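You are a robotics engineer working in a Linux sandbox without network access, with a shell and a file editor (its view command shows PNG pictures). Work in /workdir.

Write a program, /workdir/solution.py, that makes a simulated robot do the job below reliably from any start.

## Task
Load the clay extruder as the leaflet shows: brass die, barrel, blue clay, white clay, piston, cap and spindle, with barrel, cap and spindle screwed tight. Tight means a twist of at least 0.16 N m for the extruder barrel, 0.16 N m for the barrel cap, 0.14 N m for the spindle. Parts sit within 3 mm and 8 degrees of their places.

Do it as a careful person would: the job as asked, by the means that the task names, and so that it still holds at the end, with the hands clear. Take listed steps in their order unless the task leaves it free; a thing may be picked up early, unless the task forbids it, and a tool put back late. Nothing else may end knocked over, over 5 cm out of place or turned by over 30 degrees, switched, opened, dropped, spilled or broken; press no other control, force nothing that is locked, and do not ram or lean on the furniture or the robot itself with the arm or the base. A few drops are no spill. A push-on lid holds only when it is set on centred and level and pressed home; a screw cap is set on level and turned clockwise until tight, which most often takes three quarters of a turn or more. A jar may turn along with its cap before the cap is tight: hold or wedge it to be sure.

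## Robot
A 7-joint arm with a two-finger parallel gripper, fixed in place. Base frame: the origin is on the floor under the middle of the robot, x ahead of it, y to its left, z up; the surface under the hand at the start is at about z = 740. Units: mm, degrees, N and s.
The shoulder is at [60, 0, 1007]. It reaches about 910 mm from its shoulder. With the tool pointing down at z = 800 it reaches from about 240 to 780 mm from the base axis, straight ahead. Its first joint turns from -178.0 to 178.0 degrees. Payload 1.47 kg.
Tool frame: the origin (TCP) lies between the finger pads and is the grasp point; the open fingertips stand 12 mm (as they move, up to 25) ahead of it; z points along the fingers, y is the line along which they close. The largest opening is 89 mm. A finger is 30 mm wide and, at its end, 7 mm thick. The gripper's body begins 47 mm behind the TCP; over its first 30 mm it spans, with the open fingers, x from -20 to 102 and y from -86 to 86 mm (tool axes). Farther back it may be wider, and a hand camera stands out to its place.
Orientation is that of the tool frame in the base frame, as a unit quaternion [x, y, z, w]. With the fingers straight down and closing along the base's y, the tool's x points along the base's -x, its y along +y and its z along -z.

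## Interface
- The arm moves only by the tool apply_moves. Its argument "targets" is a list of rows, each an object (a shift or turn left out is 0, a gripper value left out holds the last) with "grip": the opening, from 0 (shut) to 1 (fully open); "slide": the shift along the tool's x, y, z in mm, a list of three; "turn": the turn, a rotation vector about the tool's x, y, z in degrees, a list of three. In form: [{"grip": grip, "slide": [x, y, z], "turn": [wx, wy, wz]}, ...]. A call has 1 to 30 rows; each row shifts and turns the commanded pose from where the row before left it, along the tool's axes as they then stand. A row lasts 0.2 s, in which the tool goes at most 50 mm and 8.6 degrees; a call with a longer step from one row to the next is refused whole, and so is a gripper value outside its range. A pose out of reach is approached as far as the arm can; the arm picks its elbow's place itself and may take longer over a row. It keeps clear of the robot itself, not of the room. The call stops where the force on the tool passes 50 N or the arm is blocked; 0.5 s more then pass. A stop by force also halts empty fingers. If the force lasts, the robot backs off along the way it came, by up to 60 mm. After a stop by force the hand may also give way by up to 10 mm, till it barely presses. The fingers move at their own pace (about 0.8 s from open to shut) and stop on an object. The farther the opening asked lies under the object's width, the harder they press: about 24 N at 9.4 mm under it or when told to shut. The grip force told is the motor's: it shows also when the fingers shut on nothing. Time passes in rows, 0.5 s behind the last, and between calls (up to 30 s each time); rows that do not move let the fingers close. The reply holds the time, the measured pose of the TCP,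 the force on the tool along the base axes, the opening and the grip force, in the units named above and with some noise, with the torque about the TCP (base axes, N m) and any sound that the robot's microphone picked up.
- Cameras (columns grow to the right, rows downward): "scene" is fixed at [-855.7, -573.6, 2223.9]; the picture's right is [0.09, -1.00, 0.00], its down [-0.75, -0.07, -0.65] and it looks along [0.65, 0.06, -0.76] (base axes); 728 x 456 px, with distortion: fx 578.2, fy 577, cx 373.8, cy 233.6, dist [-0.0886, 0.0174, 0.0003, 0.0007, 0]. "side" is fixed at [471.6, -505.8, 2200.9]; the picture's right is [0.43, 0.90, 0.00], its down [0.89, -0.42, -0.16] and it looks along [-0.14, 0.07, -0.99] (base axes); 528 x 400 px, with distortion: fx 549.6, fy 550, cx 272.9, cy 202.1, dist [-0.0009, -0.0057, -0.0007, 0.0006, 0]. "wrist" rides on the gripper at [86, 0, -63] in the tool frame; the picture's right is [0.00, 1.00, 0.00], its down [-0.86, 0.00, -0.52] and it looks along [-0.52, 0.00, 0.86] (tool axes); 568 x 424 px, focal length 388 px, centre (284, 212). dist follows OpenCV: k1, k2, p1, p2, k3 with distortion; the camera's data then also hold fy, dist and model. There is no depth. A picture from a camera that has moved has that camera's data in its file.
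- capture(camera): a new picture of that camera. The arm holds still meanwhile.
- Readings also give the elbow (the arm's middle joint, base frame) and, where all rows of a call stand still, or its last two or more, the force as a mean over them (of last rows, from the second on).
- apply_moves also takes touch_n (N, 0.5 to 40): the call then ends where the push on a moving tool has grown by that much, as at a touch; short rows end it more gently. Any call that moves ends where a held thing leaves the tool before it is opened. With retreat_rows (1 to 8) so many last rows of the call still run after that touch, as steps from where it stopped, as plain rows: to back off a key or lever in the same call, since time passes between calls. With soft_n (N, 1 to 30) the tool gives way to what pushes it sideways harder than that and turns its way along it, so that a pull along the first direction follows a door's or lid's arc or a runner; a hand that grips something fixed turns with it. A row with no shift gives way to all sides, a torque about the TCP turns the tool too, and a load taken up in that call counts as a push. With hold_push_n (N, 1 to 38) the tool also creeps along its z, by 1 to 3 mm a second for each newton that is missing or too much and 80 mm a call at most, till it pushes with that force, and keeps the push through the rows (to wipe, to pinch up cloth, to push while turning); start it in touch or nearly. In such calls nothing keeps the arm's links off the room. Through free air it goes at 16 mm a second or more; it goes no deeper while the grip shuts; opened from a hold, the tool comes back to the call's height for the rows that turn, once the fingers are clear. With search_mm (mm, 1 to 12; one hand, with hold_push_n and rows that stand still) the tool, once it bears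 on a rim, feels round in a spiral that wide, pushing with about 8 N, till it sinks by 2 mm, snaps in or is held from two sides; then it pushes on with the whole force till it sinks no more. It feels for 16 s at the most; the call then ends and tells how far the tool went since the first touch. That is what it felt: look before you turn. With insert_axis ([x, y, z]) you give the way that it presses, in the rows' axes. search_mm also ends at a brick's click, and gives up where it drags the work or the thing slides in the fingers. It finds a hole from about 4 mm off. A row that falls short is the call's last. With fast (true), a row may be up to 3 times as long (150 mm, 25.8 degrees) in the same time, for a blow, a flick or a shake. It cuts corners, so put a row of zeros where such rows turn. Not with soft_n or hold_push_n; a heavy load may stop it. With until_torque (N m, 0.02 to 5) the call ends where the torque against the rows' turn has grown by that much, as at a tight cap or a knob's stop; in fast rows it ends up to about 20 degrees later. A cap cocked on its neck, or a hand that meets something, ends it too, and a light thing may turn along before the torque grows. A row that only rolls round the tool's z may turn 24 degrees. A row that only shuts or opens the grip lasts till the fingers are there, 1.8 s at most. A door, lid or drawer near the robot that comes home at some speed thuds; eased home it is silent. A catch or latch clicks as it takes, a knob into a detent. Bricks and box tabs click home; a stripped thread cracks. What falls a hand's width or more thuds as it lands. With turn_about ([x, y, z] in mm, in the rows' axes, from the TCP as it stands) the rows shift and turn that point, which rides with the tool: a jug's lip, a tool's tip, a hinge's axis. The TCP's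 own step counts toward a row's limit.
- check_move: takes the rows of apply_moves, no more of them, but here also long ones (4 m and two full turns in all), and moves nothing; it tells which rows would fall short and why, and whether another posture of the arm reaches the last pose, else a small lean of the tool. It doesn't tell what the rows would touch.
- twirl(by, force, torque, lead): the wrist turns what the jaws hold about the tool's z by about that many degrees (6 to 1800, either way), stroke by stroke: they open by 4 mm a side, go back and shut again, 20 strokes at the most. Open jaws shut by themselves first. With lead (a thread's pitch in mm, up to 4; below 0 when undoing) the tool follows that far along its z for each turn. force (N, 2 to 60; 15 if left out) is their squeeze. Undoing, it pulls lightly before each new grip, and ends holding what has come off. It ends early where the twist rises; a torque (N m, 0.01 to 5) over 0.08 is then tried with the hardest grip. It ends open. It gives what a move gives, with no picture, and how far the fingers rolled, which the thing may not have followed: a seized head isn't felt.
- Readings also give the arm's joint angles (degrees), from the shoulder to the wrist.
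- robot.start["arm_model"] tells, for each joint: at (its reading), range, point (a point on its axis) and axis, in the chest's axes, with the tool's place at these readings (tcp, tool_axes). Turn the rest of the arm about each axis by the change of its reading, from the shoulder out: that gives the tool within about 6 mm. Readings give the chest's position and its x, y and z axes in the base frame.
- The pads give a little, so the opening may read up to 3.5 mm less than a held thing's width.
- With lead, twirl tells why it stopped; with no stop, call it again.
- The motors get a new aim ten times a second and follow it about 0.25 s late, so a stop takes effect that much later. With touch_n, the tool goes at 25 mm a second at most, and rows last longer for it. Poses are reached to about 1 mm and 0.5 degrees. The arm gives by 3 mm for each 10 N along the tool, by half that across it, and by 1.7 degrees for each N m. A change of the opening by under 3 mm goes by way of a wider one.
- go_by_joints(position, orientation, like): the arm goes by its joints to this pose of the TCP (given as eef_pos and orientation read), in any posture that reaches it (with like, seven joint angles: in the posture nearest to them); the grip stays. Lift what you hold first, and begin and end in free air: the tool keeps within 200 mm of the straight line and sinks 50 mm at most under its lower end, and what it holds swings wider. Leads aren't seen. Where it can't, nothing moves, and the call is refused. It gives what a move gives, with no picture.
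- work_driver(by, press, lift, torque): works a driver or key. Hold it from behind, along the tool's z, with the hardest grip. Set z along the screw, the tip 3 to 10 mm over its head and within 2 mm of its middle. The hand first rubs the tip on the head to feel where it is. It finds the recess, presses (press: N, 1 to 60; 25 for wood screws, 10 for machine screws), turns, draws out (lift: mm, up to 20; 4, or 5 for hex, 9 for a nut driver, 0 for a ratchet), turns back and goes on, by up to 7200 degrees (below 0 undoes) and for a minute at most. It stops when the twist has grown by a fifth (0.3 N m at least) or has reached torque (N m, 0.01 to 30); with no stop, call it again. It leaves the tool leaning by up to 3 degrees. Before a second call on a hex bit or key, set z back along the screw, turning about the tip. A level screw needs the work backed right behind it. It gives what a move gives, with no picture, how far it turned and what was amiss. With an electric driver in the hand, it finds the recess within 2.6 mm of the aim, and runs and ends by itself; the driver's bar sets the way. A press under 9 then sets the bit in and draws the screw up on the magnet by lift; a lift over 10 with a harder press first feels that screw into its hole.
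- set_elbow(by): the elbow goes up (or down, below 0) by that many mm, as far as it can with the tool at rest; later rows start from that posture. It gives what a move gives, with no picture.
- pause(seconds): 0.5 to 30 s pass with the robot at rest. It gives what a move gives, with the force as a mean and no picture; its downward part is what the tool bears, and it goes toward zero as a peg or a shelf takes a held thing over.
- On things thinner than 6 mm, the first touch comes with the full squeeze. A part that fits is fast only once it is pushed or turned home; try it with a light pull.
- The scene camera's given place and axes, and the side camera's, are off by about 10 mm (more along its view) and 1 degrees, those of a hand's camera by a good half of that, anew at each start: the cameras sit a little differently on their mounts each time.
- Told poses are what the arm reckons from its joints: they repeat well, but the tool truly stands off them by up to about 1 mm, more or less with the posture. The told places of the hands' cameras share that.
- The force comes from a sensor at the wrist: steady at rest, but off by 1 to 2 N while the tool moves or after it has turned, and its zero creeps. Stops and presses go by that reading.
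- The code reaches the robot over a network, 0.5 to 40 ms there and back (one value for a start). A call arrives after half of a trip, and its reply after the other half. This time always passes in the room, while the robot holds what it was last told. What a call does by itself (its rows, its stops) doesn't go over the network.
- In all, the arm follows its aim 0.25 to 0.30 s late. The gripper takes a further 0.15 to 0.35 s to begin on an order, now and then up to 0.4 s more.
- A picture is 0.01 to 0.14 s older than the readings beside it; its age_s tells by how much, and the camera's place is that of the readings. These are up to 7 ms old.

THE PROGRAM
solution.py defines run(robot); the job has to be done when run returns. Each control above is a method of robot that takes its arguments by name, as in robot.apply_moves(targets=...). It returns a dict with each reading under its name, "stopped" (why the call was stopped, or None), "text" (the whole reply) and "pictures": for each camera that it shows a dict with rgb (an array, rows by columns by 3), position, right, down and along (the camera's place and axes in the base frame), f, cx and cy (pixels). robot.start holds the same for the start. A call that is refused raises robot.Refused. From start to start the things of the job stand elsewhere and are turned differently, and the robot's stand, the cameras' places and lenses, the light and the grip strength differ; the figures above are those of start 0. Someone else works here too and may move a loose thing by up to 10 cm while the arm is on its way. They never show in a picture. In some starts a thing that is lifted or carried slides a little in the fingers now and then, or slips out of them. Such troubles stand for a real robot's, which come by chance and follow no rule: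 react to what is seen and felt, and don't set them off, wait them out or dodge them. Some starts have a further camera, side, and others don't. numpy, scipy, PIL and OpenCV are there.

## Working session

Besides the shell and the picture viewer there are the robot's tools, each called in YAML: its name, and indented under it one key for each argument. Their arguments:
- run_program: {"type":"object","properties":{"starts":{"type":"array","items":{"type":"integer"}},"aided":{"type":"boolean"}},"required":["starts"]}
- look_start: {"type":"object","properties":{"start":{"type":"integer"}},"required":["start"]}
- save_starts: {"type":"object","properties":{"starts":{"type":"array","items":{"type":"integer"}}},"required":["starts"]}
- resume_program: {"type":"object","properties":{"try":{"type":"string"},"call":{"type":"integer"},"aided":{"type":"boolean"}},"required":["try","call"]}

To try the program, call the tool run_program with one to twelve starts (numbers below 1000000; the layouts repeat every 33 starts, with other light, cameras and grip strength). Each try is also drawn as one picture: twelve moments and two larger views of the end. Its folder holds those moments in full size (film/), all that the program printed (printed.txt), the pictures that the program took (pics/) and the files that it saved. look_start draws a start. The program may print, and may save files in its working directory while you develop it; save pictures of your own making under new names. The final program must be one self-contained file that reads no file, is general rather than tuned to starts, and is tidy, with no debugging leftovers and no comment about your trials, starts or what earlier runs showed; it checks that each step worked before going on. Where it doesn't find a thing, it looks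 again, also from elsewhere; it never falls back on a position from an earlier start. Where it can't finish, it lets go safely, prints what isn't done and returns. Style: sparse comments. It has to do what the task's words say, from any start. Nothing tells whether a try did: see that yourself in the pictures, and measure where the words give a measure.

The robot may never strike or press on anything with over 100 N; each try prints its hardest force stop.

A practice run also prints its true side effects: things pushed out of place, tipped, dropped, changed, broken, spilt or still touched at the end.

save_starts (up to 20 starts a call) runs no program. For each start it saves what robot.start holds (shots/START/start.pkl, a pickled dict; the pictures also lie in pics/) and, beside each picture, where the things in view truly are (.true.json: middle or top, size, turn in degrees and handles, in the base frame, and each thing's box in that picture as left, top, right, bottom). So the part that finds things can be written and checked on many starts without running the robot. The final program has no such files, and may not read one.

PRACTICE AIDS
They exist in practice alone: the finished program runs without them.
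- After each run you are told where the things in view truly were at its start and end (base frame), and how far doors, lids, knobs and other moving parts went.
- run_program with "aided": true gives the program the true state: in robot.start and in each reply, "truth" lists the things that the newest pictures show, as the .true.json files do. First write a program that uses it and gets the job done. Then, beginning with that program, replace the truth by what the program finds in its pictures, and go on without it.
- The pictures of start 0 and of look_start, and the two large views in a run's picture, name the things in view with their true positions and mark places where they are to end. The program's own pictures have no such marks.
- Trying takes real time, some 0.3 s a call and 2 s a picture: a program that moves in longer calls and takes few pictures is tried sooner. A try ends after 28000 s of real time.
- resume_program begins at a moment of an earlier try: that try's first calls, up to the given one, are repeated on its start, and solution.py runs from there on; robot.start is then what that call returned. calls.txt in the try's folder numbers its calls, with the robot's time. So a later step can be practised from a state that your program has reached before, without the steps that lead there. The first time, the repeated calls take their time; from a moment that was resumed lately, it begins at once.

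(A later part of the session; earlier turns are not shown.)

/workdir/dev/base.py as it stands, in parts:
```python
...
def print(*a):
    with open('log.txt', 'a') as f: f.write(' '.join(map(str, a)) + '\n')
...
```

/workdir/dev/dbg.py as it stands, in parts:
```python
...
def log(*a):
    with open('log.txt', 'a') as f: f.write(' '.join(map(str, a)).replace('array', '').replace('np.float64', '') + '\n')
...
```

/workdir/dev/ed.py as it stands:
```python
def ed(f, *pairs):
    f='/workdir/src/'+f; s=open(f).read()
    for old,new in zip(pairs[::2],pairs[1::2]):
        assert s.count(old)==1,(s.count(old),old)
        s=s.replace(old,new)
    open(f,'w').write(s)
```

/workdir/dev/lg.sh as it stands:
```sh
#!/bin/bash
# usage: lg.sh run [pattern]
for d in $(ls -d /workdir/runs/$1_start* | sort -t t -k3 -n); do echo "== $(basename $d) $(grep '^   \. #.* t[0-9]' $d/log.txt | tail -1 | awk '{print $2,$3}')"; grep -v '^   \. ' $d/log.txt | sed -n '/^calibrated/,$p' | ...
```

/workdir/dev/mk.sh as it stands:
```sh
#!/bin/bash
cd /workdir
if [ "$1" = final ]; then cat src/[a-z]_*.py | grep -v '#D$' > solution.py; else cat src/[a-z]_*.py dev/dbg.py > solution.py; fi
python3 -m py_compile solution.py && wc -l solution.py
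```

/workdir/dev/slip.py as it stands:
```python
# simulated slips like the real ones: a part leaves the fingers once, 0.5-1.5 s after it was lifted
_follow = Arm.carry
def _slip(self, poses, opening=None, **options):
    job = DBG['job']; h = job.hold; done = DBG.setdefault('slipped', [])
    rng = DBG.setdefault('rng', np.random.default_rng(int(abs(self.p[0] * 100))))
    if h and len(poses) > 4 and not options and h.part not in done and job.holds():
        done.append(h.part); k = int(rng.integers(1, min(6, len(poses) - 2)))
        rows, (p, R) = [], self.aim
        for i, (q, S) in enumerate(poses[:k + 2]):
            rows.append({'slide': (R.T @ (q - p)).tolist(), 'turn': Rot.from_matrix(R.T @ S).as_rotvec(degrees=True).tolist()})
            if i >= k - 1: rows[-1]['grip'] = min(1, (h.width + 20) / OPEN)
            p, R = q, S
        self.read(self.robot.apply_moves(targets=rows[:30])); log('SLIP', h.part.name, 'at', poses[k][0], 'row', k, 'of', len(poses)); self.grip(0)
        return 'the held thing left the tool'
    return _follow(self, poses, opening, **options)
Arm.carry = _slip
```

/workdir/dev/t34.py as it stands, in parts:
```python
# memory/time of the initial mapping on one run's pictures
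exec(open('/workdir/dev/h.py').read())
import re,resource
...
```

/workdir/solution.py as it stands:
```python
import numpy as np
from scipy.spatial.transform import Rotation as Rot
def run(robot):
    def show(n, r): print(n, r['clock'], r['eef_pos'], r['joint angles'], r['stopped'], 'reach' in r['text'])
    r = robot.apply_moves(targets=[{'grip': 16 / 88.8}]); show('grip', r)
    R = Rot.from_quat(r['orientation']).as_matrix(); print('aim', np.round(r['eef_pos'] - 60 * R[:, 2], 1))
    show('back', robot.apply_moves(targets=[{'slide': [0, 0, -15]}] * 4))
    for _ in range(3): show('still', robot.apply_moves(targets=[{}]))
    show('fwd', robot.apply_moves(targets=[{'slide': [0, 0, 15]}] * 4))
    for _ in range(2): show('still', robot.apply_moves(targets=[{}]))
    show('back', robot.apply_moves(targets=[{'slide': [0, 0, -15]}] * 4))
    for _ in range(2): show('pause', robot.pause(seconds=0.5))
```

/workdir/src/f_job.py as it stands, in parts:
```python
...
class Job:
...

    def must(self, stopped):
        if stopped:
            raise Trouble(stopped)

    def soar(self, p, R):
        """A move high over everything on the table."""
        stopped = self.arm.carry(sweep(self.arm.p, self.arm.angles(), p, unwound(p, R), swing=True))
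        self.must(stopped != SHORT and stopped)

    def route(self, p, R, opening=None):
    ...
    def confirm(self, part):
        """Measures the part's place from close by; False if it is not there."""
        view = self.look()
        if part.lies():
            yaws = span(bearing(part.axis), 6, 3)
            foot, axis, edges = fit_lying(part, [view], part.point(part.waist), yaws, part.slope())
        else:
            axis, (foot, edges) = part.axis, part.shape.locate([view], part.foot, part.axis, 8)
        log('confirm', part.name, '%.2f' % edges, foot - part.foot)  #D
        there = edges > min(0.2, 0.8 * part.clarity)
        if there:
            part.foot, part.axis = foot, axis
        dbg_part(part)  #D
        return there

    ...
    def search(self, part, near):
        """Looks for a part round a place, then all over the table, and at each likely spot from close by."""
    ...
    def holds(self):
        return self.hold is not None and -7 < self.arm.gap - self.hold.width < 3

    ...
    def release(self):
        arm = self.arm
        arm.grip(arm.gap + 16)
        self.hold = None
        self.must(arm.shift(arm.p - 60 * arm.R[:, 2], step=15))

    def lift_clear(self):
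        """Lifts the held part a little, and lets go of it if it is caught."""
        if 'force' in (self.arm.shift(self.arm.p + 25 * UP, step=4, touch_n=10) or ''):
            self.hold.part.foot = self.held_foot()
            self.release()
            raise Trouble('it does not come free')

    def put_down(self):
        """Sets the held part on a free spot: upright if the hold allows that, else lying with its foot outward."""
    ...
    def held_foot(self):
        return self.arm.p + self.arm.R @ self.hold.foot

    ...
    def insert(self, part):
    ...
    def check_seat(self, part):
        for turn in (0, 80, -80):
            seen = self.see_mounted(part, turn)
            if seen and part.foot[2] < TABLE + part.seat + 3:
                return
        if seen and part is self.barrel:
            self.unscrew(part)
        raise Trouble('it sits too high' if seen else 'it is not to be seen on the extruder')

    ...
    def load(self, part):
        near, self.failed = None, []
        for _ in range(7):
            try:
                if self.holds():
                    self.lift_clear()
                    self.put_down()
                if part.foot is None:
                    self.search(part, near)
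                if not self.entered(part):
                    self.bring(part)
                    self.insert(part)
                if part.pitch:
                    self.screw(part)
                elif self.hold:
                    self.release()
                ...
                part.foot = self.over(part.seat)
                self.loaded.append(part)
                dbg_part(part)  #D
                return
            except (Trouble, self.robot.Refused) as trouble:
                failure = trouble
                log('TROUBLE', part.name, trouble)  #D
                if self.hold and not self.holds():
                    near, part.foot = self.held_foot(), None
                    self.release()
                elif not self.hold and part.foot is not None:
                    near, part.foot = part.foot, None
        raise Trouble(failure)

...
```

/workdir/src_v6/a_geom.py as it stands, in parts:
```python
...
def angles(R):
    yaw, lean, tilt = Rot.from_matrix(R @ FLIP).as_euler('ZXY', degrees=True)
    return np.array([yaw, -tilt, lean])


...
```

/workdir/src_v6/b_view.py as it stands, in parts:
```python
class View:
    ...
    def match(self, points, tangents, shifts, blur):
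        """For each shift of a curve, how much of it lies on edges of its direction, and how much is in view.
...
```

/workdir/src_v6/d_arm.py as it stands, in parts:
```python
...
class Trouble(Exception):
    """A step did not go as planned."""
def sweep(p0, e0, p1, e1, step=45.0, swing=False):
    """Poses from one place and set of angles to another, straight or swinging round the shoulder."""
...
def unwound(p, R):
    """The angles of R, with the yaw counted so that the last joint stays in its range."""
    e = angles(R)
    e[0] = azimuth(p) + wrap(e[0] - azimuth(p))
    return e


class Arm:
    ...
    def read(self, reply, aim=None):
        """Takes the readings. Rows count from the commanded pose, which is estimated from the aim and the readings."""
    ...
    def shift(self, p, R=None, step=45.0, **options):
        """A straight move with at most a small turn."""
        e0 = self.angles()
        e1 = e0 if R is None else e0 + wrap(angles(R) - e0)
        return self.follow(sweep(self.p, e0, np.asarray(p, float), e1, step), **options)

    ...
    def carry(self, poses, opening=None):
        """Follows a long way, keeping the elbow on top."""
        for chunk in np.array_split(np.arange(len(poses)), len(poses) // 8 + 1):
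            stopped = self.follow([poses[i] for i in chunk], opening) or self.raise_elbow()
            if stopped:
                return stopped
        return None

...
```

View /workdir/pics/v.png

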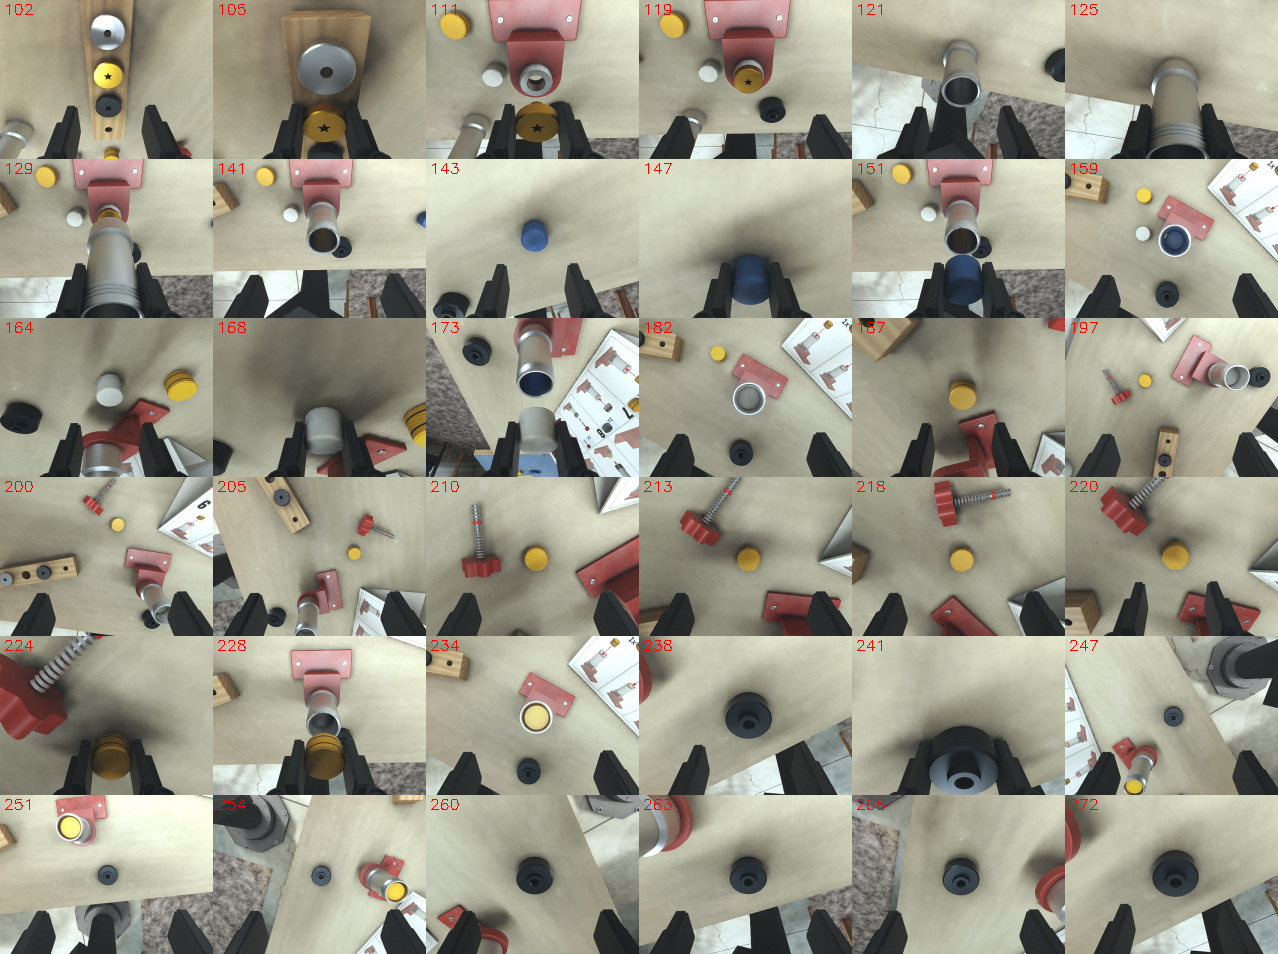

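```bash
cd /workdir; python3 - <<'E'
import sys
sys.path.insert(0,'/workdir/dev')
from ed import ed
ed('f_job.py',
"""    def must(self, stopped):
        if stopped:
            raise Trouble(stopped)
""",
"""    def must(self, stopped, exact=True):
        if stopped and (exact or stopped != SHORT):
            raise Trouble(stopped)
""",
"""        stopped = self.arm.carry(sweep(self.arm.p, self.arm.angles(), p, unwound(p, R), swing=True))
        self.must(stopped != SHORT and stopped)
""",
"""        self.must(self.arm.carry(sweep(self.arm.p, self.arm.angles(), p, unwound(p, R), swing=True)), exact=False)
""",
"""            self.must(stopped != SHORT and stopped)
            if arm.p[2] > TABLE + 330:""",
"""            self.must(stopped, exact=False)
            if arm.p[2] > TABLE + 330:""",
"""        self.must(arm.shift(arm.p - 60 * arm.R[:, 2], step=15))
""",
"""        self.must(arm.shift(arm.p - 60 * arm.R[:, 2], step=15), exact=False)
""",
"""        for _ in range(7):
            try:
                if self.holds():
                    self.lift_clear()
                    self.put_down()
""",
"""        for _ in range(9):
            try:
                if self.holds():
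                    self.lift_clear()
                    self.put_down()
                elif self.hold:
                    self.release()
""",
"""                    near, part.foot = self.held_foot(), None
                    self.release()
""",
"""                    near, part.foot = self.held_foot(), None
""")
E
sed -n '/def load/,$p' src/f_job.py
```

```text
    def load(self, part):
        near, self.failed = None, []
        for _ in range(9):
            try:
                if self.holds():
                    self.lift_clear()
                    self.put_down()
                elif self.hold:
                    self.release()
                if part.foot is None:
                    self.search(part, near)
                if not self.entered(part):
                    self.bring(part)
                    self.insert(part)
                if part.pitch:
                    self.screw(part)
                elif self.hold:
                    self.release()
                self.check_seat(part)
                part.foot = self.over(part.seat)
                self.loaded.append(part)
                dbg_part(part)  #D
                return
            except (Trouble, self.robot.Refused) as trouble:
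                failure = trouble
                log('TROUBLE', part.name, trouble)  #D
                if self.hold and not self.holds():
                    near, part.foot = self.held_foot(), None
                elif not self.hold and part.foot is not None:
                    near, part.foot = part.foot, None
        raise Trouble(failure)

    def withdraw(self):
        """Sets down whatever is held and takes the hand clear."""
        for step in (self.lift_clear, self.put_down, self.go_home):
            try:
                if self.holds() or step == self.go_home:
                    step()
            except (Trouble, self.robot.Refused) as trouble:
                print(f'While withdrawing: {trouble}')


def run(robot):
    job = Job(robot)
    try:
        job.prepare()
        for part in job.parts:
            job.load(part)
    except Exception as trouble:
        log('FAILED', __import__('traceback').format_exc())  #D
        left = [part.name for part in job.parts if part not in job.loaded]
        print(f'Not done: {", ".join(left)}. Stopped at the {left[0]}: {trouble}')
    if job.room:
        job.withdraw()
```

```bash
cd /workdir; python3 - <<'E'
import glob,re,collections
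out=collections.defaultdict(list)
for f in sorted(glob.glob('runs/0[23]*_start*/log.txt')):
    r,s=re.search(r'(\d+)_start(\d+)',f).groups()
    if r in('025','026','020','021'): continue
    t=open(f).read()
    sl=[float(x) for x in re.findall(r'see_slide [a-z ]+\[\s*(-?[\d.]+)',t)]
    n=sum(x>4 for x in sl); d=len(re.findall(r'TROUBLE.*held thing',t)); m=len(re.findall(r'TROUBLE.*not in the fingers',t))
    if n or d: out[int(s)].append(f'{r}:slides{n} drops{d} empty{m}')
for s in sorted(out): print(s,out[s])
E
dev/mk.sh
```

```text
1 ['023:slides0 drops1 empty1']
2 ['032:slides0 drops2 empty0', '033:slides1 drops2 empty0']
5 ['032:slides0 drops1 empty0', '034:slides0 drops1 empty1']
8 ['027:slides0 drops1 empty0']
9 ['027:slides0 drops1 empty0']
14 ['034:slides0 drops2 empty0']
21 ['024:slides1 drops0 empty0', '034:slides1 drops0 empty1']
23 ['029:slides2 drops0 empty1']
100 ['030:slides1 drops0 empty0']
103 ['030:slides0 drops1 empty0']
107 ['030:slides1 drops0 empty0']
117 ['031:slides0 drops2 empty1']
130 ['035:slides2 drops0 empty0']
6011 ['037:slides2 drops0 empty0']
1575 solution.py
```

run_program:
  starts: [6011,117,103,130,107,100,8,14,21,23]

```text
start 6011: the program ran to its end; ended at 704 s after 267 calls; force stops 0; side effects: none; picture: runs/040_start6011/film.png
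truly, at the start (base frame, mm): brass die middle [242.0, 619.0, 774.0], turned -26.0 degrees; blue clay slug middle [614.0, 218.0, 753.0], turned 4.0 degrees; white clay slug middle [417.0, 445.0, 753.0], turned -148.0 degrees; piston middle [441.0, 527.0, 751.0], turned -34.0 degrees; extruder barrel middle [292.0, 400.0, 792.0], turned -167.0 degrees; barrel cap middle [430.0, 300.0, 755.0], turned -130.0 degrees; spindle middle [519.0, 661.0, 763.0], turned -78.0 degrees
truly, at the end (base frame, mm): brass die middle [477.0, 414.0, 812.0], turned -135.0 degrees; blue clay slug middle [478.0, 413.0, 837.0], turned 41.0 degrees; white clay slug middle [477.0, 413.0, 864.0], turned -3.0 degrees; piston middle [476.0, 414.0, 889.0], turned -100.0 degrees; extruder barrel middle [477.0, 414.0, 853.0], turned 179.0 degrees; barrel cap middle [477.0, 414.0, 906.0], turned -97.0 degrees; spindle middle [477.0, 414.0, 945.0], turned -147.0 degrees; black die middle [286.0, 597.0, 774.0], turned -26.0 degrees

start 117: the program ran to its end; ended at 644 s after 230 calls; force stops 0; side effects: none; picture: runs/040_start117/film.png
truly, at the start (base frame, mm): brass die middle [246.0, 436.0, 774.0], turned -56.0 degrees; blue clay slug middle [719.0, 120.0, 753.0], turned -55.0 degrees; white clay slug middle [585.0, 14.0, 753.0], turned 2.0 degrees; piston middle [245.0, 291.0, 751.0], turned 70.0 degrees; extruder barrel middle [561.0, 195.0, 792.0], turned -70.0 degrees; barrel cap middle [662.0, 179.0, 755.0], turned 47.0 degrees; spindle middle [379.0, 265.0, 763.0], turned 134.0 degrees; black die middle [273.0, 395.0, 774.0], turned -56.0 degrees; die rack middle [259.0, 416.0, 758.0], turned -56.0 degrees; steel die middle [218.0,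 478.0, 774.0], turned -56.0 degrees
truly, at the end (base frame, mm): brass die middle [477.0, 273.0, 812.0], turned -150.0 degrees; blue clay slug middle [477.0, 271.0, 837.0], turned 1.0 degrees; white clay slug middle [478.0, 273.0, 864.0], turned 43.0 degrees; piston middle [477.0, 272.0, 889.0], turned 44.0 degrees; extruder barrel middle [477.0, 272.0, 853.0], turned -59.0 degrees; barrel cap middle [477.0, 272.0, 906.0], turned 106.0 degrees; spindle middle [477.0, 272.0, 945.0], turned 17.0 degrees; black die middle [273.0, 395.0, 774.0], turned -56.0 degrees; die rack middle [259.0, 416.0, 758.0], turned -56.0 degrees

start 103: the program ran to its end; ended at 641 s after 212 calls; force stops 0; side effects: none; picture: runs/040_start103/film.png
truly, at the start (base frame, mm): brass die middle [413.0, 655.0, 774.0], turned -35.0 degrees; blue clay slug middle [565.0, 57.0, 753.0], turned 157.0 degrees; white clay slug middle [589.0, 491.0, 753.0], turned 7.0 degrees; piston middle [377.0, 538.0, 751.0], turned -147.0 degrees; extruder barrel middle [493.0, 261.0, 792.0], turned 129.0 degrees; barrel cap middle [397.0, 359.0, 755.0], turned 145.0 degrees; spindle middle [234.0, 564.0, 763.0], turned -134.0 degrees; leaflet middle [796.0, 268.0, 873.0], turned -57.0 degrees; black die middle [454.0, 626.0, 774.0], turned -35.0 degrees
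truly, at the end (base frame, mm): brass die middle [477.0, 344.0, 812.0], turned 62.0 degrees; blue clay slug middle [477.0, 343.0, 837.0], turned -164.0 degrees; white clay slug middle [477.0, 342.0, 864.0], turned 25.0 degrees; piston middle [477.0, 344.0, 889.0], turned -169.0 degrees; extruder barrel middle [477.0, 343.0, 853.0], turned 98.0 degrees; barrel cap middle [477.0, 343.0, 906.0], turned 18.0 degrees; spindle middle [477.0, 343.0, 945.0], turned -153.0 degrees

start 130: the program ran to its end; ended at 600 s after 218 calls; force stops 0; side effects: none; picture: runs/040_start130/film.png
truly, at the start (base frame, mm): brass die middle [345.0, 628.0, 774.0], turned -10.0 degrees; blue clay slug middle [607.0, 220.0, 753.0], turned -51.0 degrees; white clay slug middle [561.0, 505.0, 753.0], turned 168.0 degrees; piston middle [202.0, 582.0, 751.0], turned -44.0 degrees; extruder barrel middle [335.0, 399.0, 792.0], turned -30.0 degrees; barrel cap middle [492.0, 206.0, 755.0], turned 41.0 degrees; spindle middle [80.0, 569.0, 763.0], turned -159.0 degrees; leaflet middle [787.0, 291.0, 873.0], turned -34.0 degrees
truly, at the end (base frame, mm): brass die middle [406.0, 413.0, 812.0], turned 40.0 degrees; blue clay slug middle [406.0, 413.0, 837.0], turned 27.0 degrees; white clay slug middle [407.0, 414.0, 864.0], turned 174.0 degrees; piston middle [406.0, 414.0, 889.0], turned -74.0 degrees; extruder barrel middle [407.0, 414.0, 853.0], turned -5.0 degrees; barrel cap middle [407.0, 414.0, 906.0], turned 61.0 degrees; spindle middle [407.0, 414.0, 945.0], turned 56.0 degrees; black die middle [394.0, 620.0, 774.0], turned -10.0 degrees; steel die middle [296.0, 637.0, 774.0], turned -10.0 degrees; die rack middle [370.0, 624.0, 758.0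], turned -10.0 degrees

start 107: the program ran to its end; ended at 742 s after 292 calls; force stops 0; side effects: none; picture: runs/040_start107/film.png
truly, at the start (base frame, mm): brass die middle [249.0, 545.0, 774.0], turned -46.0 degrees; blue clay slug middle [490.0, 176.0, 753.0], turned -152.0 degrees; white clay slug middle [404.0, 354.0, 753.0], turned -36.0 degrees; piston middle [459.0, 556.0, 751.0], turned -7.0 degrees; extruder barrel middle [148.0, 491.0, 792.0], turned -152.0 degrees; barrel cap middle [449.0, 274.0, 755.0], turned 78.0 degrees; spindle middle [393.0, 202.0, 763.0], turned -134.0 degrees; steel die middle [214.0, 580.0, 774.0], turned -46.0 degrees; black die middle [284.0, 509.0, 774.0], turned -46.0 degrees; die rack middle [266.0, 527.0, 758.0], turned -46.0 degrees
truly, at the end (base frame, mm): brass die middle [478.0, 343.0, 812.0], turned -145.0 degrees; blue clay slug middle [477.0, 342.0, 837.0], turned -130.0 degrees; white clay slug middle [478.0, 343.0, 864.0], turned 176.0 degrees; piston middle [478.0, 342.0, 889.0], turned -15.0 degrees; extruder barrel middle [477.0, 343.0, 853.0], turned 174.0 degrees; barrel cap middle [477.0, 343.0, 906.0], turned -157.0 degrees; spindle middle [477.0, 343.0, 945.0], turned 39.0 degrees; black die middle [284.0, 509.0, 774.0], turned -46.0 degrees; die rack middle [266.0, 527.0, 758.0], turned -46.0 degrees

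start 100: the program ran to its end; ended at 693 s after 246 calls; force stops 0; side effects: none; picture: runs/040_start100/film.png
truly, at the start (base frame, mm): brass die middle [285.0, 514.0, 774.0], turned -29.0 degrees; blue clay slug middle [306.0, 326.0, 753.0], turned 5.0 degrees; white clay slug middle [542.0, 177.0, 753.0], turned 87.0 degrees; piston middle [428.0, 152.0, 751.0], turned -96.0 degrees; extruder barrel middle [412.0, 361.0, 792.0], turned -137.0 degrees; barrel cap middle [562.0, 431.0, 755.0], turned 146.0 degrees; spindle middle [630.0, 367.0, 763.0], turned 126.0 degrees
truly, at the end (base frame, mm): blue clay slug middle [511.0, 307.0, 837.0], turned -8.0 degrees; white clay slug middle [513.0, 307.0, 864.0], turned 156.0 degrees; piston middle [513.0, 307.0, 889.0], turned -86.0 degrees; extruder barrel middle [513.0, 308.0, 853.0], turned -152.0 degrees; barrel cap middle [513.0, 308.0, 906.0], turned 132.0 degrees; spindle middle [513.0, 307.0, 945.0], turned 43.0 degrees; black die middle [329.0, 490.0, 774.0], turned -29.0 degrees; die rack middle [307.0, 502.0, 758.0], turned -29.0 degrees

start 8: the program ran to its end; ended at 628 s after 225 calls; force stops 0; side effects: none; picture: runs/040_start8/film.png
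truly, at the start (base frame, mm): brass die middle [249.0, 545.0, 774.0], turned -46.0 degrees; blue clay slug middle [490.0, 176.0, 753.0], turned -152.0 degrees; white clay slug middle [403.0, 354.0, 753.0], turned -36.0 degrees; piston middle [459.0, 556.0, 751.0], turned -7.0 degrees; extruder barrel middle [148.0, 491.0, 792.0], turned -152.0 degrees; barrel cap middle [449.0, 275.0, 755.0], turned 78.0 degrees; spindle middle [393.0, 203.0, 763.0], turned -134.0 degrees; black die middle [284.0, 509.0, 774.0], turned -46.0 degrees; die rack middle [266.0, 527.0, 758.0], turned -46.0 degrees; steel die middle [214.0, 581.0, 774.0], turned -46.0 degrees
truly, at the end (base frame, mm): brass die middle [477.0, 343.0, 812.0], turned -149.0 degrees; blue clay slug middle [477.0, 344.0, 837.0], turned -130.0 degrees; white clay slug middle [477.0, 342.0, 864.0], turned -169.0 degrees; piston middle [477.0, 344.0, 889.0], turned -17.0 degrees; extruder barrel middle [477.0, 343.0, 853.0], turned 172.0 degrees; barrel cap middle [477.0, 343.0, 906.0], turned -152.0 degrees; spindle middle [477.0, 343.0, 945.0], turned 22.0 degrees; black die middle [284.0, 509.0, 774.0], turned -46.0 degrees; die rack middle [266.0, 527.0, 758.0], turned -46.0 degrees

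start 14: the program ran to its end; ended at 764 s after 297 calls; force stops 0; side effects: none; picture: runs/040_start14/film.png
truly, at the start (base frame, mm): brass die middle [298.0, 617.0, 774.0], turned -54.0 degrees; blue clay slug middle [465.0, 244.0, 753.0], turned 45.0 degrees; white clay slug middle [194.0, 339.0, 753.0], turned -110.0 degrees; piston middle [133.0, 443.0, 751.0], turned 9.0 degrees; extruder barrel middle [315.0, 281.0, 792.0], turned -122.0 degrees; barrel cap middle [318.0, 445.0, 755.0], turned 140.0 degrees; spindle middle [346.0, 117.0, 763.0], turned -42.0 degrees; black die middle [328.0, 576.0, 774.0], turned -54.0 degrees; steel die middle [269.0, 657.0, 774.0], turned -54.0 degrees; die rack middle [313.0, 596.0, 758.0], turned -54.0 degrees
truly, at the end (base frame, mm): brass die middle [371.0, 307.0, 812.0], turned -138.0 degrees; blue clay slug middle [372.0, 309.0, 837.0], turned 107.0 degrees; white clay slug middle [371.0, 307.0, 864.0], turned -124.0 degrees; piston middle [371.0, 308.0, 889.0], turned -32.0 degrees; extruder barrel middle [371.0, 308.0, 853.0], turned -105.0 degrees; barrel cap middle [371.0, 308.0, 906.0], turned 114.0 degrees; spindle middle [371.0, 308.0, 945.0], turned -84.0 degrees; leaflet middle [635.0, 343.0, 873.0], turned -43.0 degrees; black die middle [328.0, 576.0, 774.0], turned -54.0 degrees; die rack middle [313.0, 596.0, 758.0], turned -54.0 degrees

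start 21: the program ran to its end; ended at 1086 s after 408 calls; force stops 0; side effects: none; picture: runs/040_start21/film.png
truly, at the start (base frame, mm): brass die middle [410.0, 752.0, 774.0], turned -57.0 degrees; blue clay slug middle [578.0, 194.0, 753.0], turned -116.0 degrees; white clay slug middle [383.0, 445.0, 753.0], turned 109.0 degrees; piston middle [445.0, 508.0, 751.0], turned -142.0 degrees; extruder barrel middle [540.0, 363.0, 792.0], turned 28.0 degrees; barrel cap middle [736.0, 151.0, 755.0], turned 39.0 degrees; spindle middle [266.0, 557.0, 763.0], turned -104.0 degrees; leaflet middle [821.0, 345.0, 873.0], turned -39.0 degrees
truly, at the end (base frame, mm): brass die middle [512.0, 448.0, 812.0], turned -46.0 degrees; blue clay slug middle [512.0, 448.0, 837.0], turned -90.0 degrees; white clay slug middle [513.0, 450.0, 864.0], turned 84.0 degrees; piston middle [513.0, 450.0, 889.0], turned 79.0 degrees; extruder barrel middle [513.0, 449.0, 853.0], turned 74.0 degrees; barrel cap middle [513.0, 449.0, 906.0], turned 60.0 degrees; spindle middle [512.0, 449.0, 945.0], turned -156.0 degrees

start 23: the program ran to its end; ended at 648 s after 235 calls; force stops 0; side effects: none; picture: runs/040_start23/film.png
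truly, at the start (base frame, mm): brass die middle [234.0, 474.0, 774.0], turned -66.0 degrees; blue clay slug middle [426.0, 154.0, 753.0], turned 144.0 degrees; white clay slug middle [321.0, 265.0, 753.0], turned -80.0 degrees; piston middle [373.0, 196.0, 751.0], turned 37.0 degrees; extruder barrel middle [613.0, 448.0, 792.0], turned 157.0 degrees; barrel cap middle [683.0, 84.0, 755.0], turned 97.0 degrees; spindle middle [533.0, 360.0, 771.0], turned -48.0 degrees; black die middle [254.0, 428.0, 774.0], turned -66.0 degrees; die rack middle [244.0, 451.0, 758.0], turned -66.0 degrees; steel die middle [214.0, 520.0, 774.0], turned -66.0 degrees
truly, at the end (base frame, mm): blue clay slug middle [478.0, 272.0, 837.0], turned 172.0 degrees; white clay slug middle [478.0, 273.0, 864.0], turned -90.0 degrees; piston middle [477.0, 273.0, 889.0], turned 91.0 degrees; extruder barrel middle [477.0, 272.0, 853.0], turned 147.0 degrees; barrel cap middle [477.0, 272.0, 906.0], turned 136.0 degrees; spindle middle [477.0, 272.0, 945.0], turned 28.0 degrees; black die middle [254.0, 428.0, 774.0], turned -66.0 degrees
```

```bash
cd /workdir; dev/lg.sh 040 'TROUBLE|put down|slid$|FAILED' 110; cat runs/040_start*/printed.txt
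```

```text
== 040_start8 #225 t628
== 040_start14 #297 t764
put down spindle [675.5  28.9 767.9] [-1. -0. -0.]
TROUBLE spindle stopped in row 8: the held thing left the tool; the commanded pose is now the measured one
== 040_start21 #408 t1086
TROUBLE barrel stopped in row 6: the held thing left the tool; the commanded pose is now the measured one
put down barrel [540.3 306.4 740.4] [-0. -0.  1.]
TROUBLE cap stopped in row 3: the held thing left the tool; the commanded pose is now the measured one
== 040_start23 #235 t648
put down spindle [665.1  79.8 762.8] [-1.  -0.1  0. ]
== 040_start100 #246 t693
put down spindle [753.9 -25.5 768. ] [-0.9  0.5  0. ]
== 040_start103 #212 t641
== 040_start107 #292 t742
TROUBLE cap stopped in row 3: the held thing left the tool; the commanded pose is now the measured one
== 040_start117 #230 t644
put down spindle [626.8 136.3 768. ] [-0.8 -0.7  0. ]
== 040_start130 #218 t600
== 040_start6011 #267 t704
TROUBLE cap stopped in row 5: the held thing left the tool; the commanded pose is now the measured one
```

```bash
cd /workdir; grep -v '^   \. ' runs/040_start21/log.txt | tail -n +10 | sed -e 's/np.int64//g' | cut -c1-170
```

```text
plan brass die 8.0 [95. 40.  0.] theta 40 52
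confirm brass die 0.58 [-3.1  0.2  0. ]
see_offset brass die [-1.1 -0.3 -0.9] 0.35
see_slide brass die [-2.2  0. ] 0.56 null 0.56
touch brass die depth 14.1 of 14.0
mounted brass die [-0.2  0.2 -0.3] edges 0.31 like 0.94
plan barrel 0.4 [37. -0.  0.] theta 0 57
confirm barrel 0.28 [1.2 1.6 0. ]
see_offset barrel [ 1.4 -0.6  0. ] 0.20
TROUBLE barrel stopped in row 6: the held thing left the tool; the commanded pose is now the measured one
mounted barrel [ 7.5  1.6 14. ] edges 0.10 like 0.76
find barrel [(0.31, 93, ([413.9, 359.9, 763.8])), (0.26, 93, ([418.7, 366.2, 763.8])), (0.21, 66, ([417.8, 371. , 784.2])), (0.18, 58, ([424.9, 376.9, 789.1]))]
find barrel [(0.26, 93, ([415.5, 359.7, 763.8])), (0.26, 93, ([415.4, 359.7, 763.8])), (0.08, 66, ([410.9, 357.3, 784.2])), (0.08, 58, ([415.7, 350. , 789.1]))]
plan barrel 5.7 [-36.  40.   0.] theta -53 57
confirm barrel 0.20 [ 0.3 -0.3  0. ]
find barrel [(0.25, 93, ([415. , 360.8, 763.8])), (0.25, 93, ([415. , 360.8, 763.8])), (0.25, 93, ([415. , 360.8, 763.8])), (0.12, 66, ([414.7, 366.4, 784.2]))]
find barrel [(0.26, 93, ([415.3, 359.7, 763.8])), (0.26, 93, ([415.3, 359.7, 763.8])), (0.09, 66, ([415.5, 354.2, 784.2])), (0.08, 66, ([411.1, 357.3, 784.2]))]
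plan barrel 5.7 [-36.  40.   0.] theta -53 57
confirm barrel 0.20 [1.  0.5 0. ]
find barrel [(0.24, 93, ([414.9, 361.1, 763.8])), (0.24, 93, ([414.9, 361.1, 763.8])), (0.12, 66, ([417.5, 371.1, 784.2])), (0.12, 66, ([436.9, 358.1, 784.2]))]
find barrel [(0.25, 93, ([415.1, 360.1, 763.8])), (0.25, 93, ([415.1, 360.1, 763.8])), (0.09, 0, ([371.9, 349.5, 792.2])), (0.09, 58, ([415.2, 353. , 789.1]))]
plan barrel 5.7 [-36.  40.   0.] theta -53 57
confirm barrel 0.22 [ 0.4 -0.3  0. ]
put down barrel [540.3 306.4 740.4] [-0. -0.  1.]
find barrel [(0.31, 0, ([540.3, 306.8, 792.2])), (0.11, 180, ([545.2, 305.3, 792.2])), (0.03, 93, ([520.2, 299. , 763.8])), (0.03, 93, ([520.2, 299. , 763.8]))]
plan barrel 0.3 [33. -0.  0.] theta 0 57
confirm barrel 0.27 [1.2 0.3 0. ]
see_offset barrel [ 1.8 -0.9 -0. ] 0.22
see_slide barrel [-3.  -0.6] 0.32 null 0.32
felt barrel -0.0 True
touch barrel depth -10.1 of 5.0
searched barrel depth 0.0
searched barrel depth 5.3
twirl 1060.0 7 down 7.1 None
twirl 9.0 2 down 7.3 the twist at the wrist rose to the torque asked for
mounted barrel [ 0.1 -0.1  0.2] edges 0.34 like 0.87
plan blue clay 1.2 [20. -0.  0.] theta 0 47
confirm blue clay 0.43 [0.9 2.3 0. ]
see_offset blue clay [ 0.  -0.9 -0. ] 0.17
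see_slide blue clay [-2.5 -0.6] 0.37 null 0.37
touch blue clay depth 9.7 of 10.0
mounted blue clay [-2.1 -1.   0. ] edges 0.44 like 0.61
plan white clay 1.2 [64. -0.  0.] theta 0 47
confirm white clay 0.34 [1.1 0.1 0. ]
see_offset white clay [-2.6 -1.2 -0. ] 0.22
see_slide white clay [0.  0.6] 0.26 null 0.26
touch white clay depth 0.6 of 9.8
searched white clay depth 9.2
mounted white clay [-0.9  1.7  0. ] edges 0.41 like 0.64
plan piston 1.9 [-177.   -0.    0.] theta 0 48
confirm piston 0.37 [ 1.4 -1.   0. ]
see_offset piston [0.6 0.6 0. ] 0.25
see_slide piston [ 3.5 -0.6] 0.36 null 0.33
touch piston depth 13.2 of 13.6
mounted piston [0.2 1.  0. ] edges 0.65 like 0.49
plan cap 2.2 [13.  8.  0.] theta 8 68
confirm cap 0.30 [1.4 0.4 0. ]
see_offset cap [-1.  -1.2 -0.1] 0.11
TROUBLE cap stopped in row 3: the held thing left the tool; the commanded pose is now the measured one
find cap [(0.4, 0, ([734. , 150.8, 754.7])), (0.29, 180, ([734.5, 150.7, 754.7])), (0.07, 90, ([967.2,  33.1, 766. ])), (0.07, 90, ([754.5, 133.7, 766. ]))]
find cap [(0.38, 0, ([734.6, 150.4, 754.7])), (0.19, 180, ([734.8, 150.5, 754.7])), (0.08, 90, ([745. , 145.7, 766. ])), (0.08, 90, ([732.2, 170.7, 766. ]))]
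plan cap 2.2 [13.  8.  0.] theta 8 68
confirm cap 0.30 [ 0.6 -0.3  0. ]
see_offset cap [-1.  -0.3 -0.1] 0.12
see_slide cap [-0.8  0. ] 0.20 null 0.20
felt cap -0.7 True
touch cap depth -0.0 of 5.0
searched cap depth 5.3
twirl 1018.0 8 down 7.0 the twist at the wrist rose to the torque asked for
mounted cap [-0.1  0.1  1.2] edges 0.31 like 0.92
plan spindle 10.0 [-14.  45.   0.] theta -45 67
confirm spindle 0.36 [0.3 0.5 0. ]
see_offset spindle 0.28 [-0.9 -0.6 -0.9] turn 1.0 roll -2.2/0.0 [-2.9  0.   2.5]
see_swing 0.29 [0.2 0.1 0.4] turn 0.5
see_swing 0.31 [0.2 0.2 0.7] turn 0.0
felt spindle -1.5 True
see_swing 0.32 [1.1 0.5 2.2] turn 0.3
peck [0. 0. 0.] [-0.2 -0.8  0. ] depth 3.8 
twirl 1060.0 7 down 10.8 None
twirl 362.0 5 down 12.5 the twist at the wrist rose to the torque asked for
mounted spindle [-0.   0.   3.1] edges 0.20 like 0.91
mounted spindle [0.2 0.1 2.9] edges 0.18 like 0.96
```

```bash
cd /workdir; python3 - <<'E'
import glob,re,numpy as np
z={}
for f in sorted(glob.glob('runs/0[234]*_start*/log.txt')):
    if re.search(r'/0(2[0-6]|3[234])_',f): continue
    t=open(f).read()
    for n,v,e in re.findall(r'mounted ([a-z ]+) \[([^\]]*)\] edges ([\d.]+)',t):
        if float(e)>0.12: z.setdefault(n,[]).append((float(v.split()[2]),float(e)))
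for n,v in z.items():
    v=np.array(v); print(n,len(v),np.percentile(v[:,0],[0,5,25,50,75,95,100]).round(1),np.percentile(v[:,1],[0,5,50]).round(2))
c=[]
for f in sorted(glob.glob('runs/0[234]*_start*/log.txt')):
    if re.search(r'/02[0-5]_',f): continue
    L=[l for l in open(f) if not l.startswith('   . ') and not l.startswith('  TRUE')]
    for l,nx in zip(L,L[1:]):
        m=re.match(r'confirm ([a-z ]+) ([-\d.]+) \[([^\]]*)\]',l)
        if m and float(m[2])<0.22: print(f[5:-8],m[1],m[2],'%.1f'%np.linalg.norm(list(map(float,m[3].split()))),'|',nx[:75].strip())
E
```

```text
brass die 74 [-4.8 -2.6 -1.4 -1.  -0.5  0.8  1.6] [0.28 0.3  0.35]
barrel 75 [-1.9 -0.9 -0.6 -0.3 -0.1  0.2  3.4] [0.27 0.31 0.36]
blue clay 73 [0. 0. 0. 0. 0. 0. 0.] [0.23 0.28 0.35]
white clay 73 [0. 0. 0. 0. 0. 0. 0.] [0.32 0.34 0.41]
piston 73 [0. 0. 0. 0. 0. 0. 0.] [0.35 0.36 0.44]
cap 73 [0.  0.1 0.6 0.8 1.  1.3 1.6] [0.29 0.33 0.41]
spindle 77 [-1.2 -0.2  0.4  0.8  1.5  2.9  3.6] [0.14 0.16 0.24]
027_start11 blue clay 0.01 3.0 | find blue clay [(0.54, 0, ([662.6, 166.1, 753.5])), (0.25, 90, ([661.2, 164
028_start23 spindle 0.04 11.4 | find spindle [(0.33, 180, ([565.8, 104.2, 784.1])), (0.09, 90, ([554.5, 107
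028_start23 spindle 0.19 4.4 | find spindle [(0.26, 75, ([651.7, 100.8, 756. ])), (0.2, 90, ([656.2, 106.4
028_start23 spindle 0.19 2.1 | find spindle [(0.26, 75, ([651.9, 101.5, 756. ])), (0.2, 90, ([654.7, 106.6
028_start23 spindle 0.18 4.0 | find spindle [(0.27, 75, ([652.2, 100.8, 756. ])), (0.2, 90, ([656.7, 105.7
028_start23 spindle 0.18 2.3 | find spindle [(0.27, 75, ([652.1, 100.3, 756. ])), (0.2, 90, ([655. , 105.2
028_start23 spindle 0.16 4.0 | find spindle [(0.26, 75, ([652.2, 101.7, 756. ])), (0.19, 90, ([516.8, 294.
028_start23 spindle 0.19 2.4 | find spindle [(0.26, 75, ([651.2, 101.8, 756. ])), (0.2, 90, ([656.9, 105.5
028_start23 spindle 0.17 1.2 | find spindle [(0.26, 75, ([651.9, 100.6, 756. ])), (0.19, 90, ([657.1, 105.
028_start23 spindle 0.17 4.6 | find spindle [(0.27, 75, ([651.9, 101. , 756. ])), (0.2, 90, ([656.5, 106.2
034_start9 cap 0.12 6.9 | find cap [(0.13, 90, ([574.9, 272.1, 766. ])), (0.13, 180, ([564.6, 273.6,
040_start21 barrel 0.20 0.4 | find barrel [(0.25, 93, ([415. , 360.8, 763.8])), (0.25, 93, ([415. , 360.8
040_start21 barrel 0.20 1.1 | find barrel [(0.24, 93, ([414.9, 361.1, 763.8])), (0.24, 93, ([414.9, 361.1
```

```bash
cd /workdir; python3 - <<'E'
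import sys
sys.path.insert(0,'/workdir/dev')
from ed import ed
ed('f_job.py',
"""        there = edges > min(0.2, 0.8 * part.clarity)
""",
"""        agrees = np.linalg.norm(foot - part.foot) < 1.5
        there = edges > min(0.2, 0.8 * part.clarity) * (0.75 if agrees else 1)
""",
"""            if seen and part.foot[2] < TABLE + part.seat + 3:
""",
"""            if seen and part.foot[2] < TABLE + part.seat + (5 if part is self.spindle else 3):
""")
E
dev/mk.sh; cat dev/slip.py >> solution.py; cat dev/story.sh dev/lg.sh
```

```text
1576 solution.py
#!/bin/bash
# usage: story.sh 026_start13 FROM_PATTERN [lines] [width]
grep -E 'picture|^find|TRUE|SLIP|TROUBLE|put down|^plan|^confirm|^see_swing|^peck|^mounted|STOP' /workdir/runs/$1/log.txt | sed -n "/$2/,\$p" | sed -E 's/   \. #[0-9]+ picture /p/; s/^   \. (#[0-9]+) .*STOP (.{0,40}).*/\1 STOP \2/; s/ +/ /g; s/(\[|\() /\1/g; s/\.[0-9]?([],) ])/\1/g' | tr '\n' '~' | sed -E 's/(p[0-9]+)~/\1 /g; s/(p[0-9]+ )(p[0-9]+ )+(p[0-9]+ )/\1..\3/g' | tr '~' '\n' | head -${3:-30} | cut -c1-${4:-130}
#!/bin/bash
# usage: lg.sh run [pattern]
for d in $(ls -d /workdir/runs/$1_start* | sort -t t -k3 -n); do echo "== $(basename $d) $(grep '^   \. #.* t[0-9]' $d/log.txt | tail -1 | awk '{print $2,$3}')"; grep -v '^   \. ' $d/log.txt | sed -n '/^calibrated/,$p' | grep -E "${2:-.}" | cut -c1-${3:-170}; done
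```

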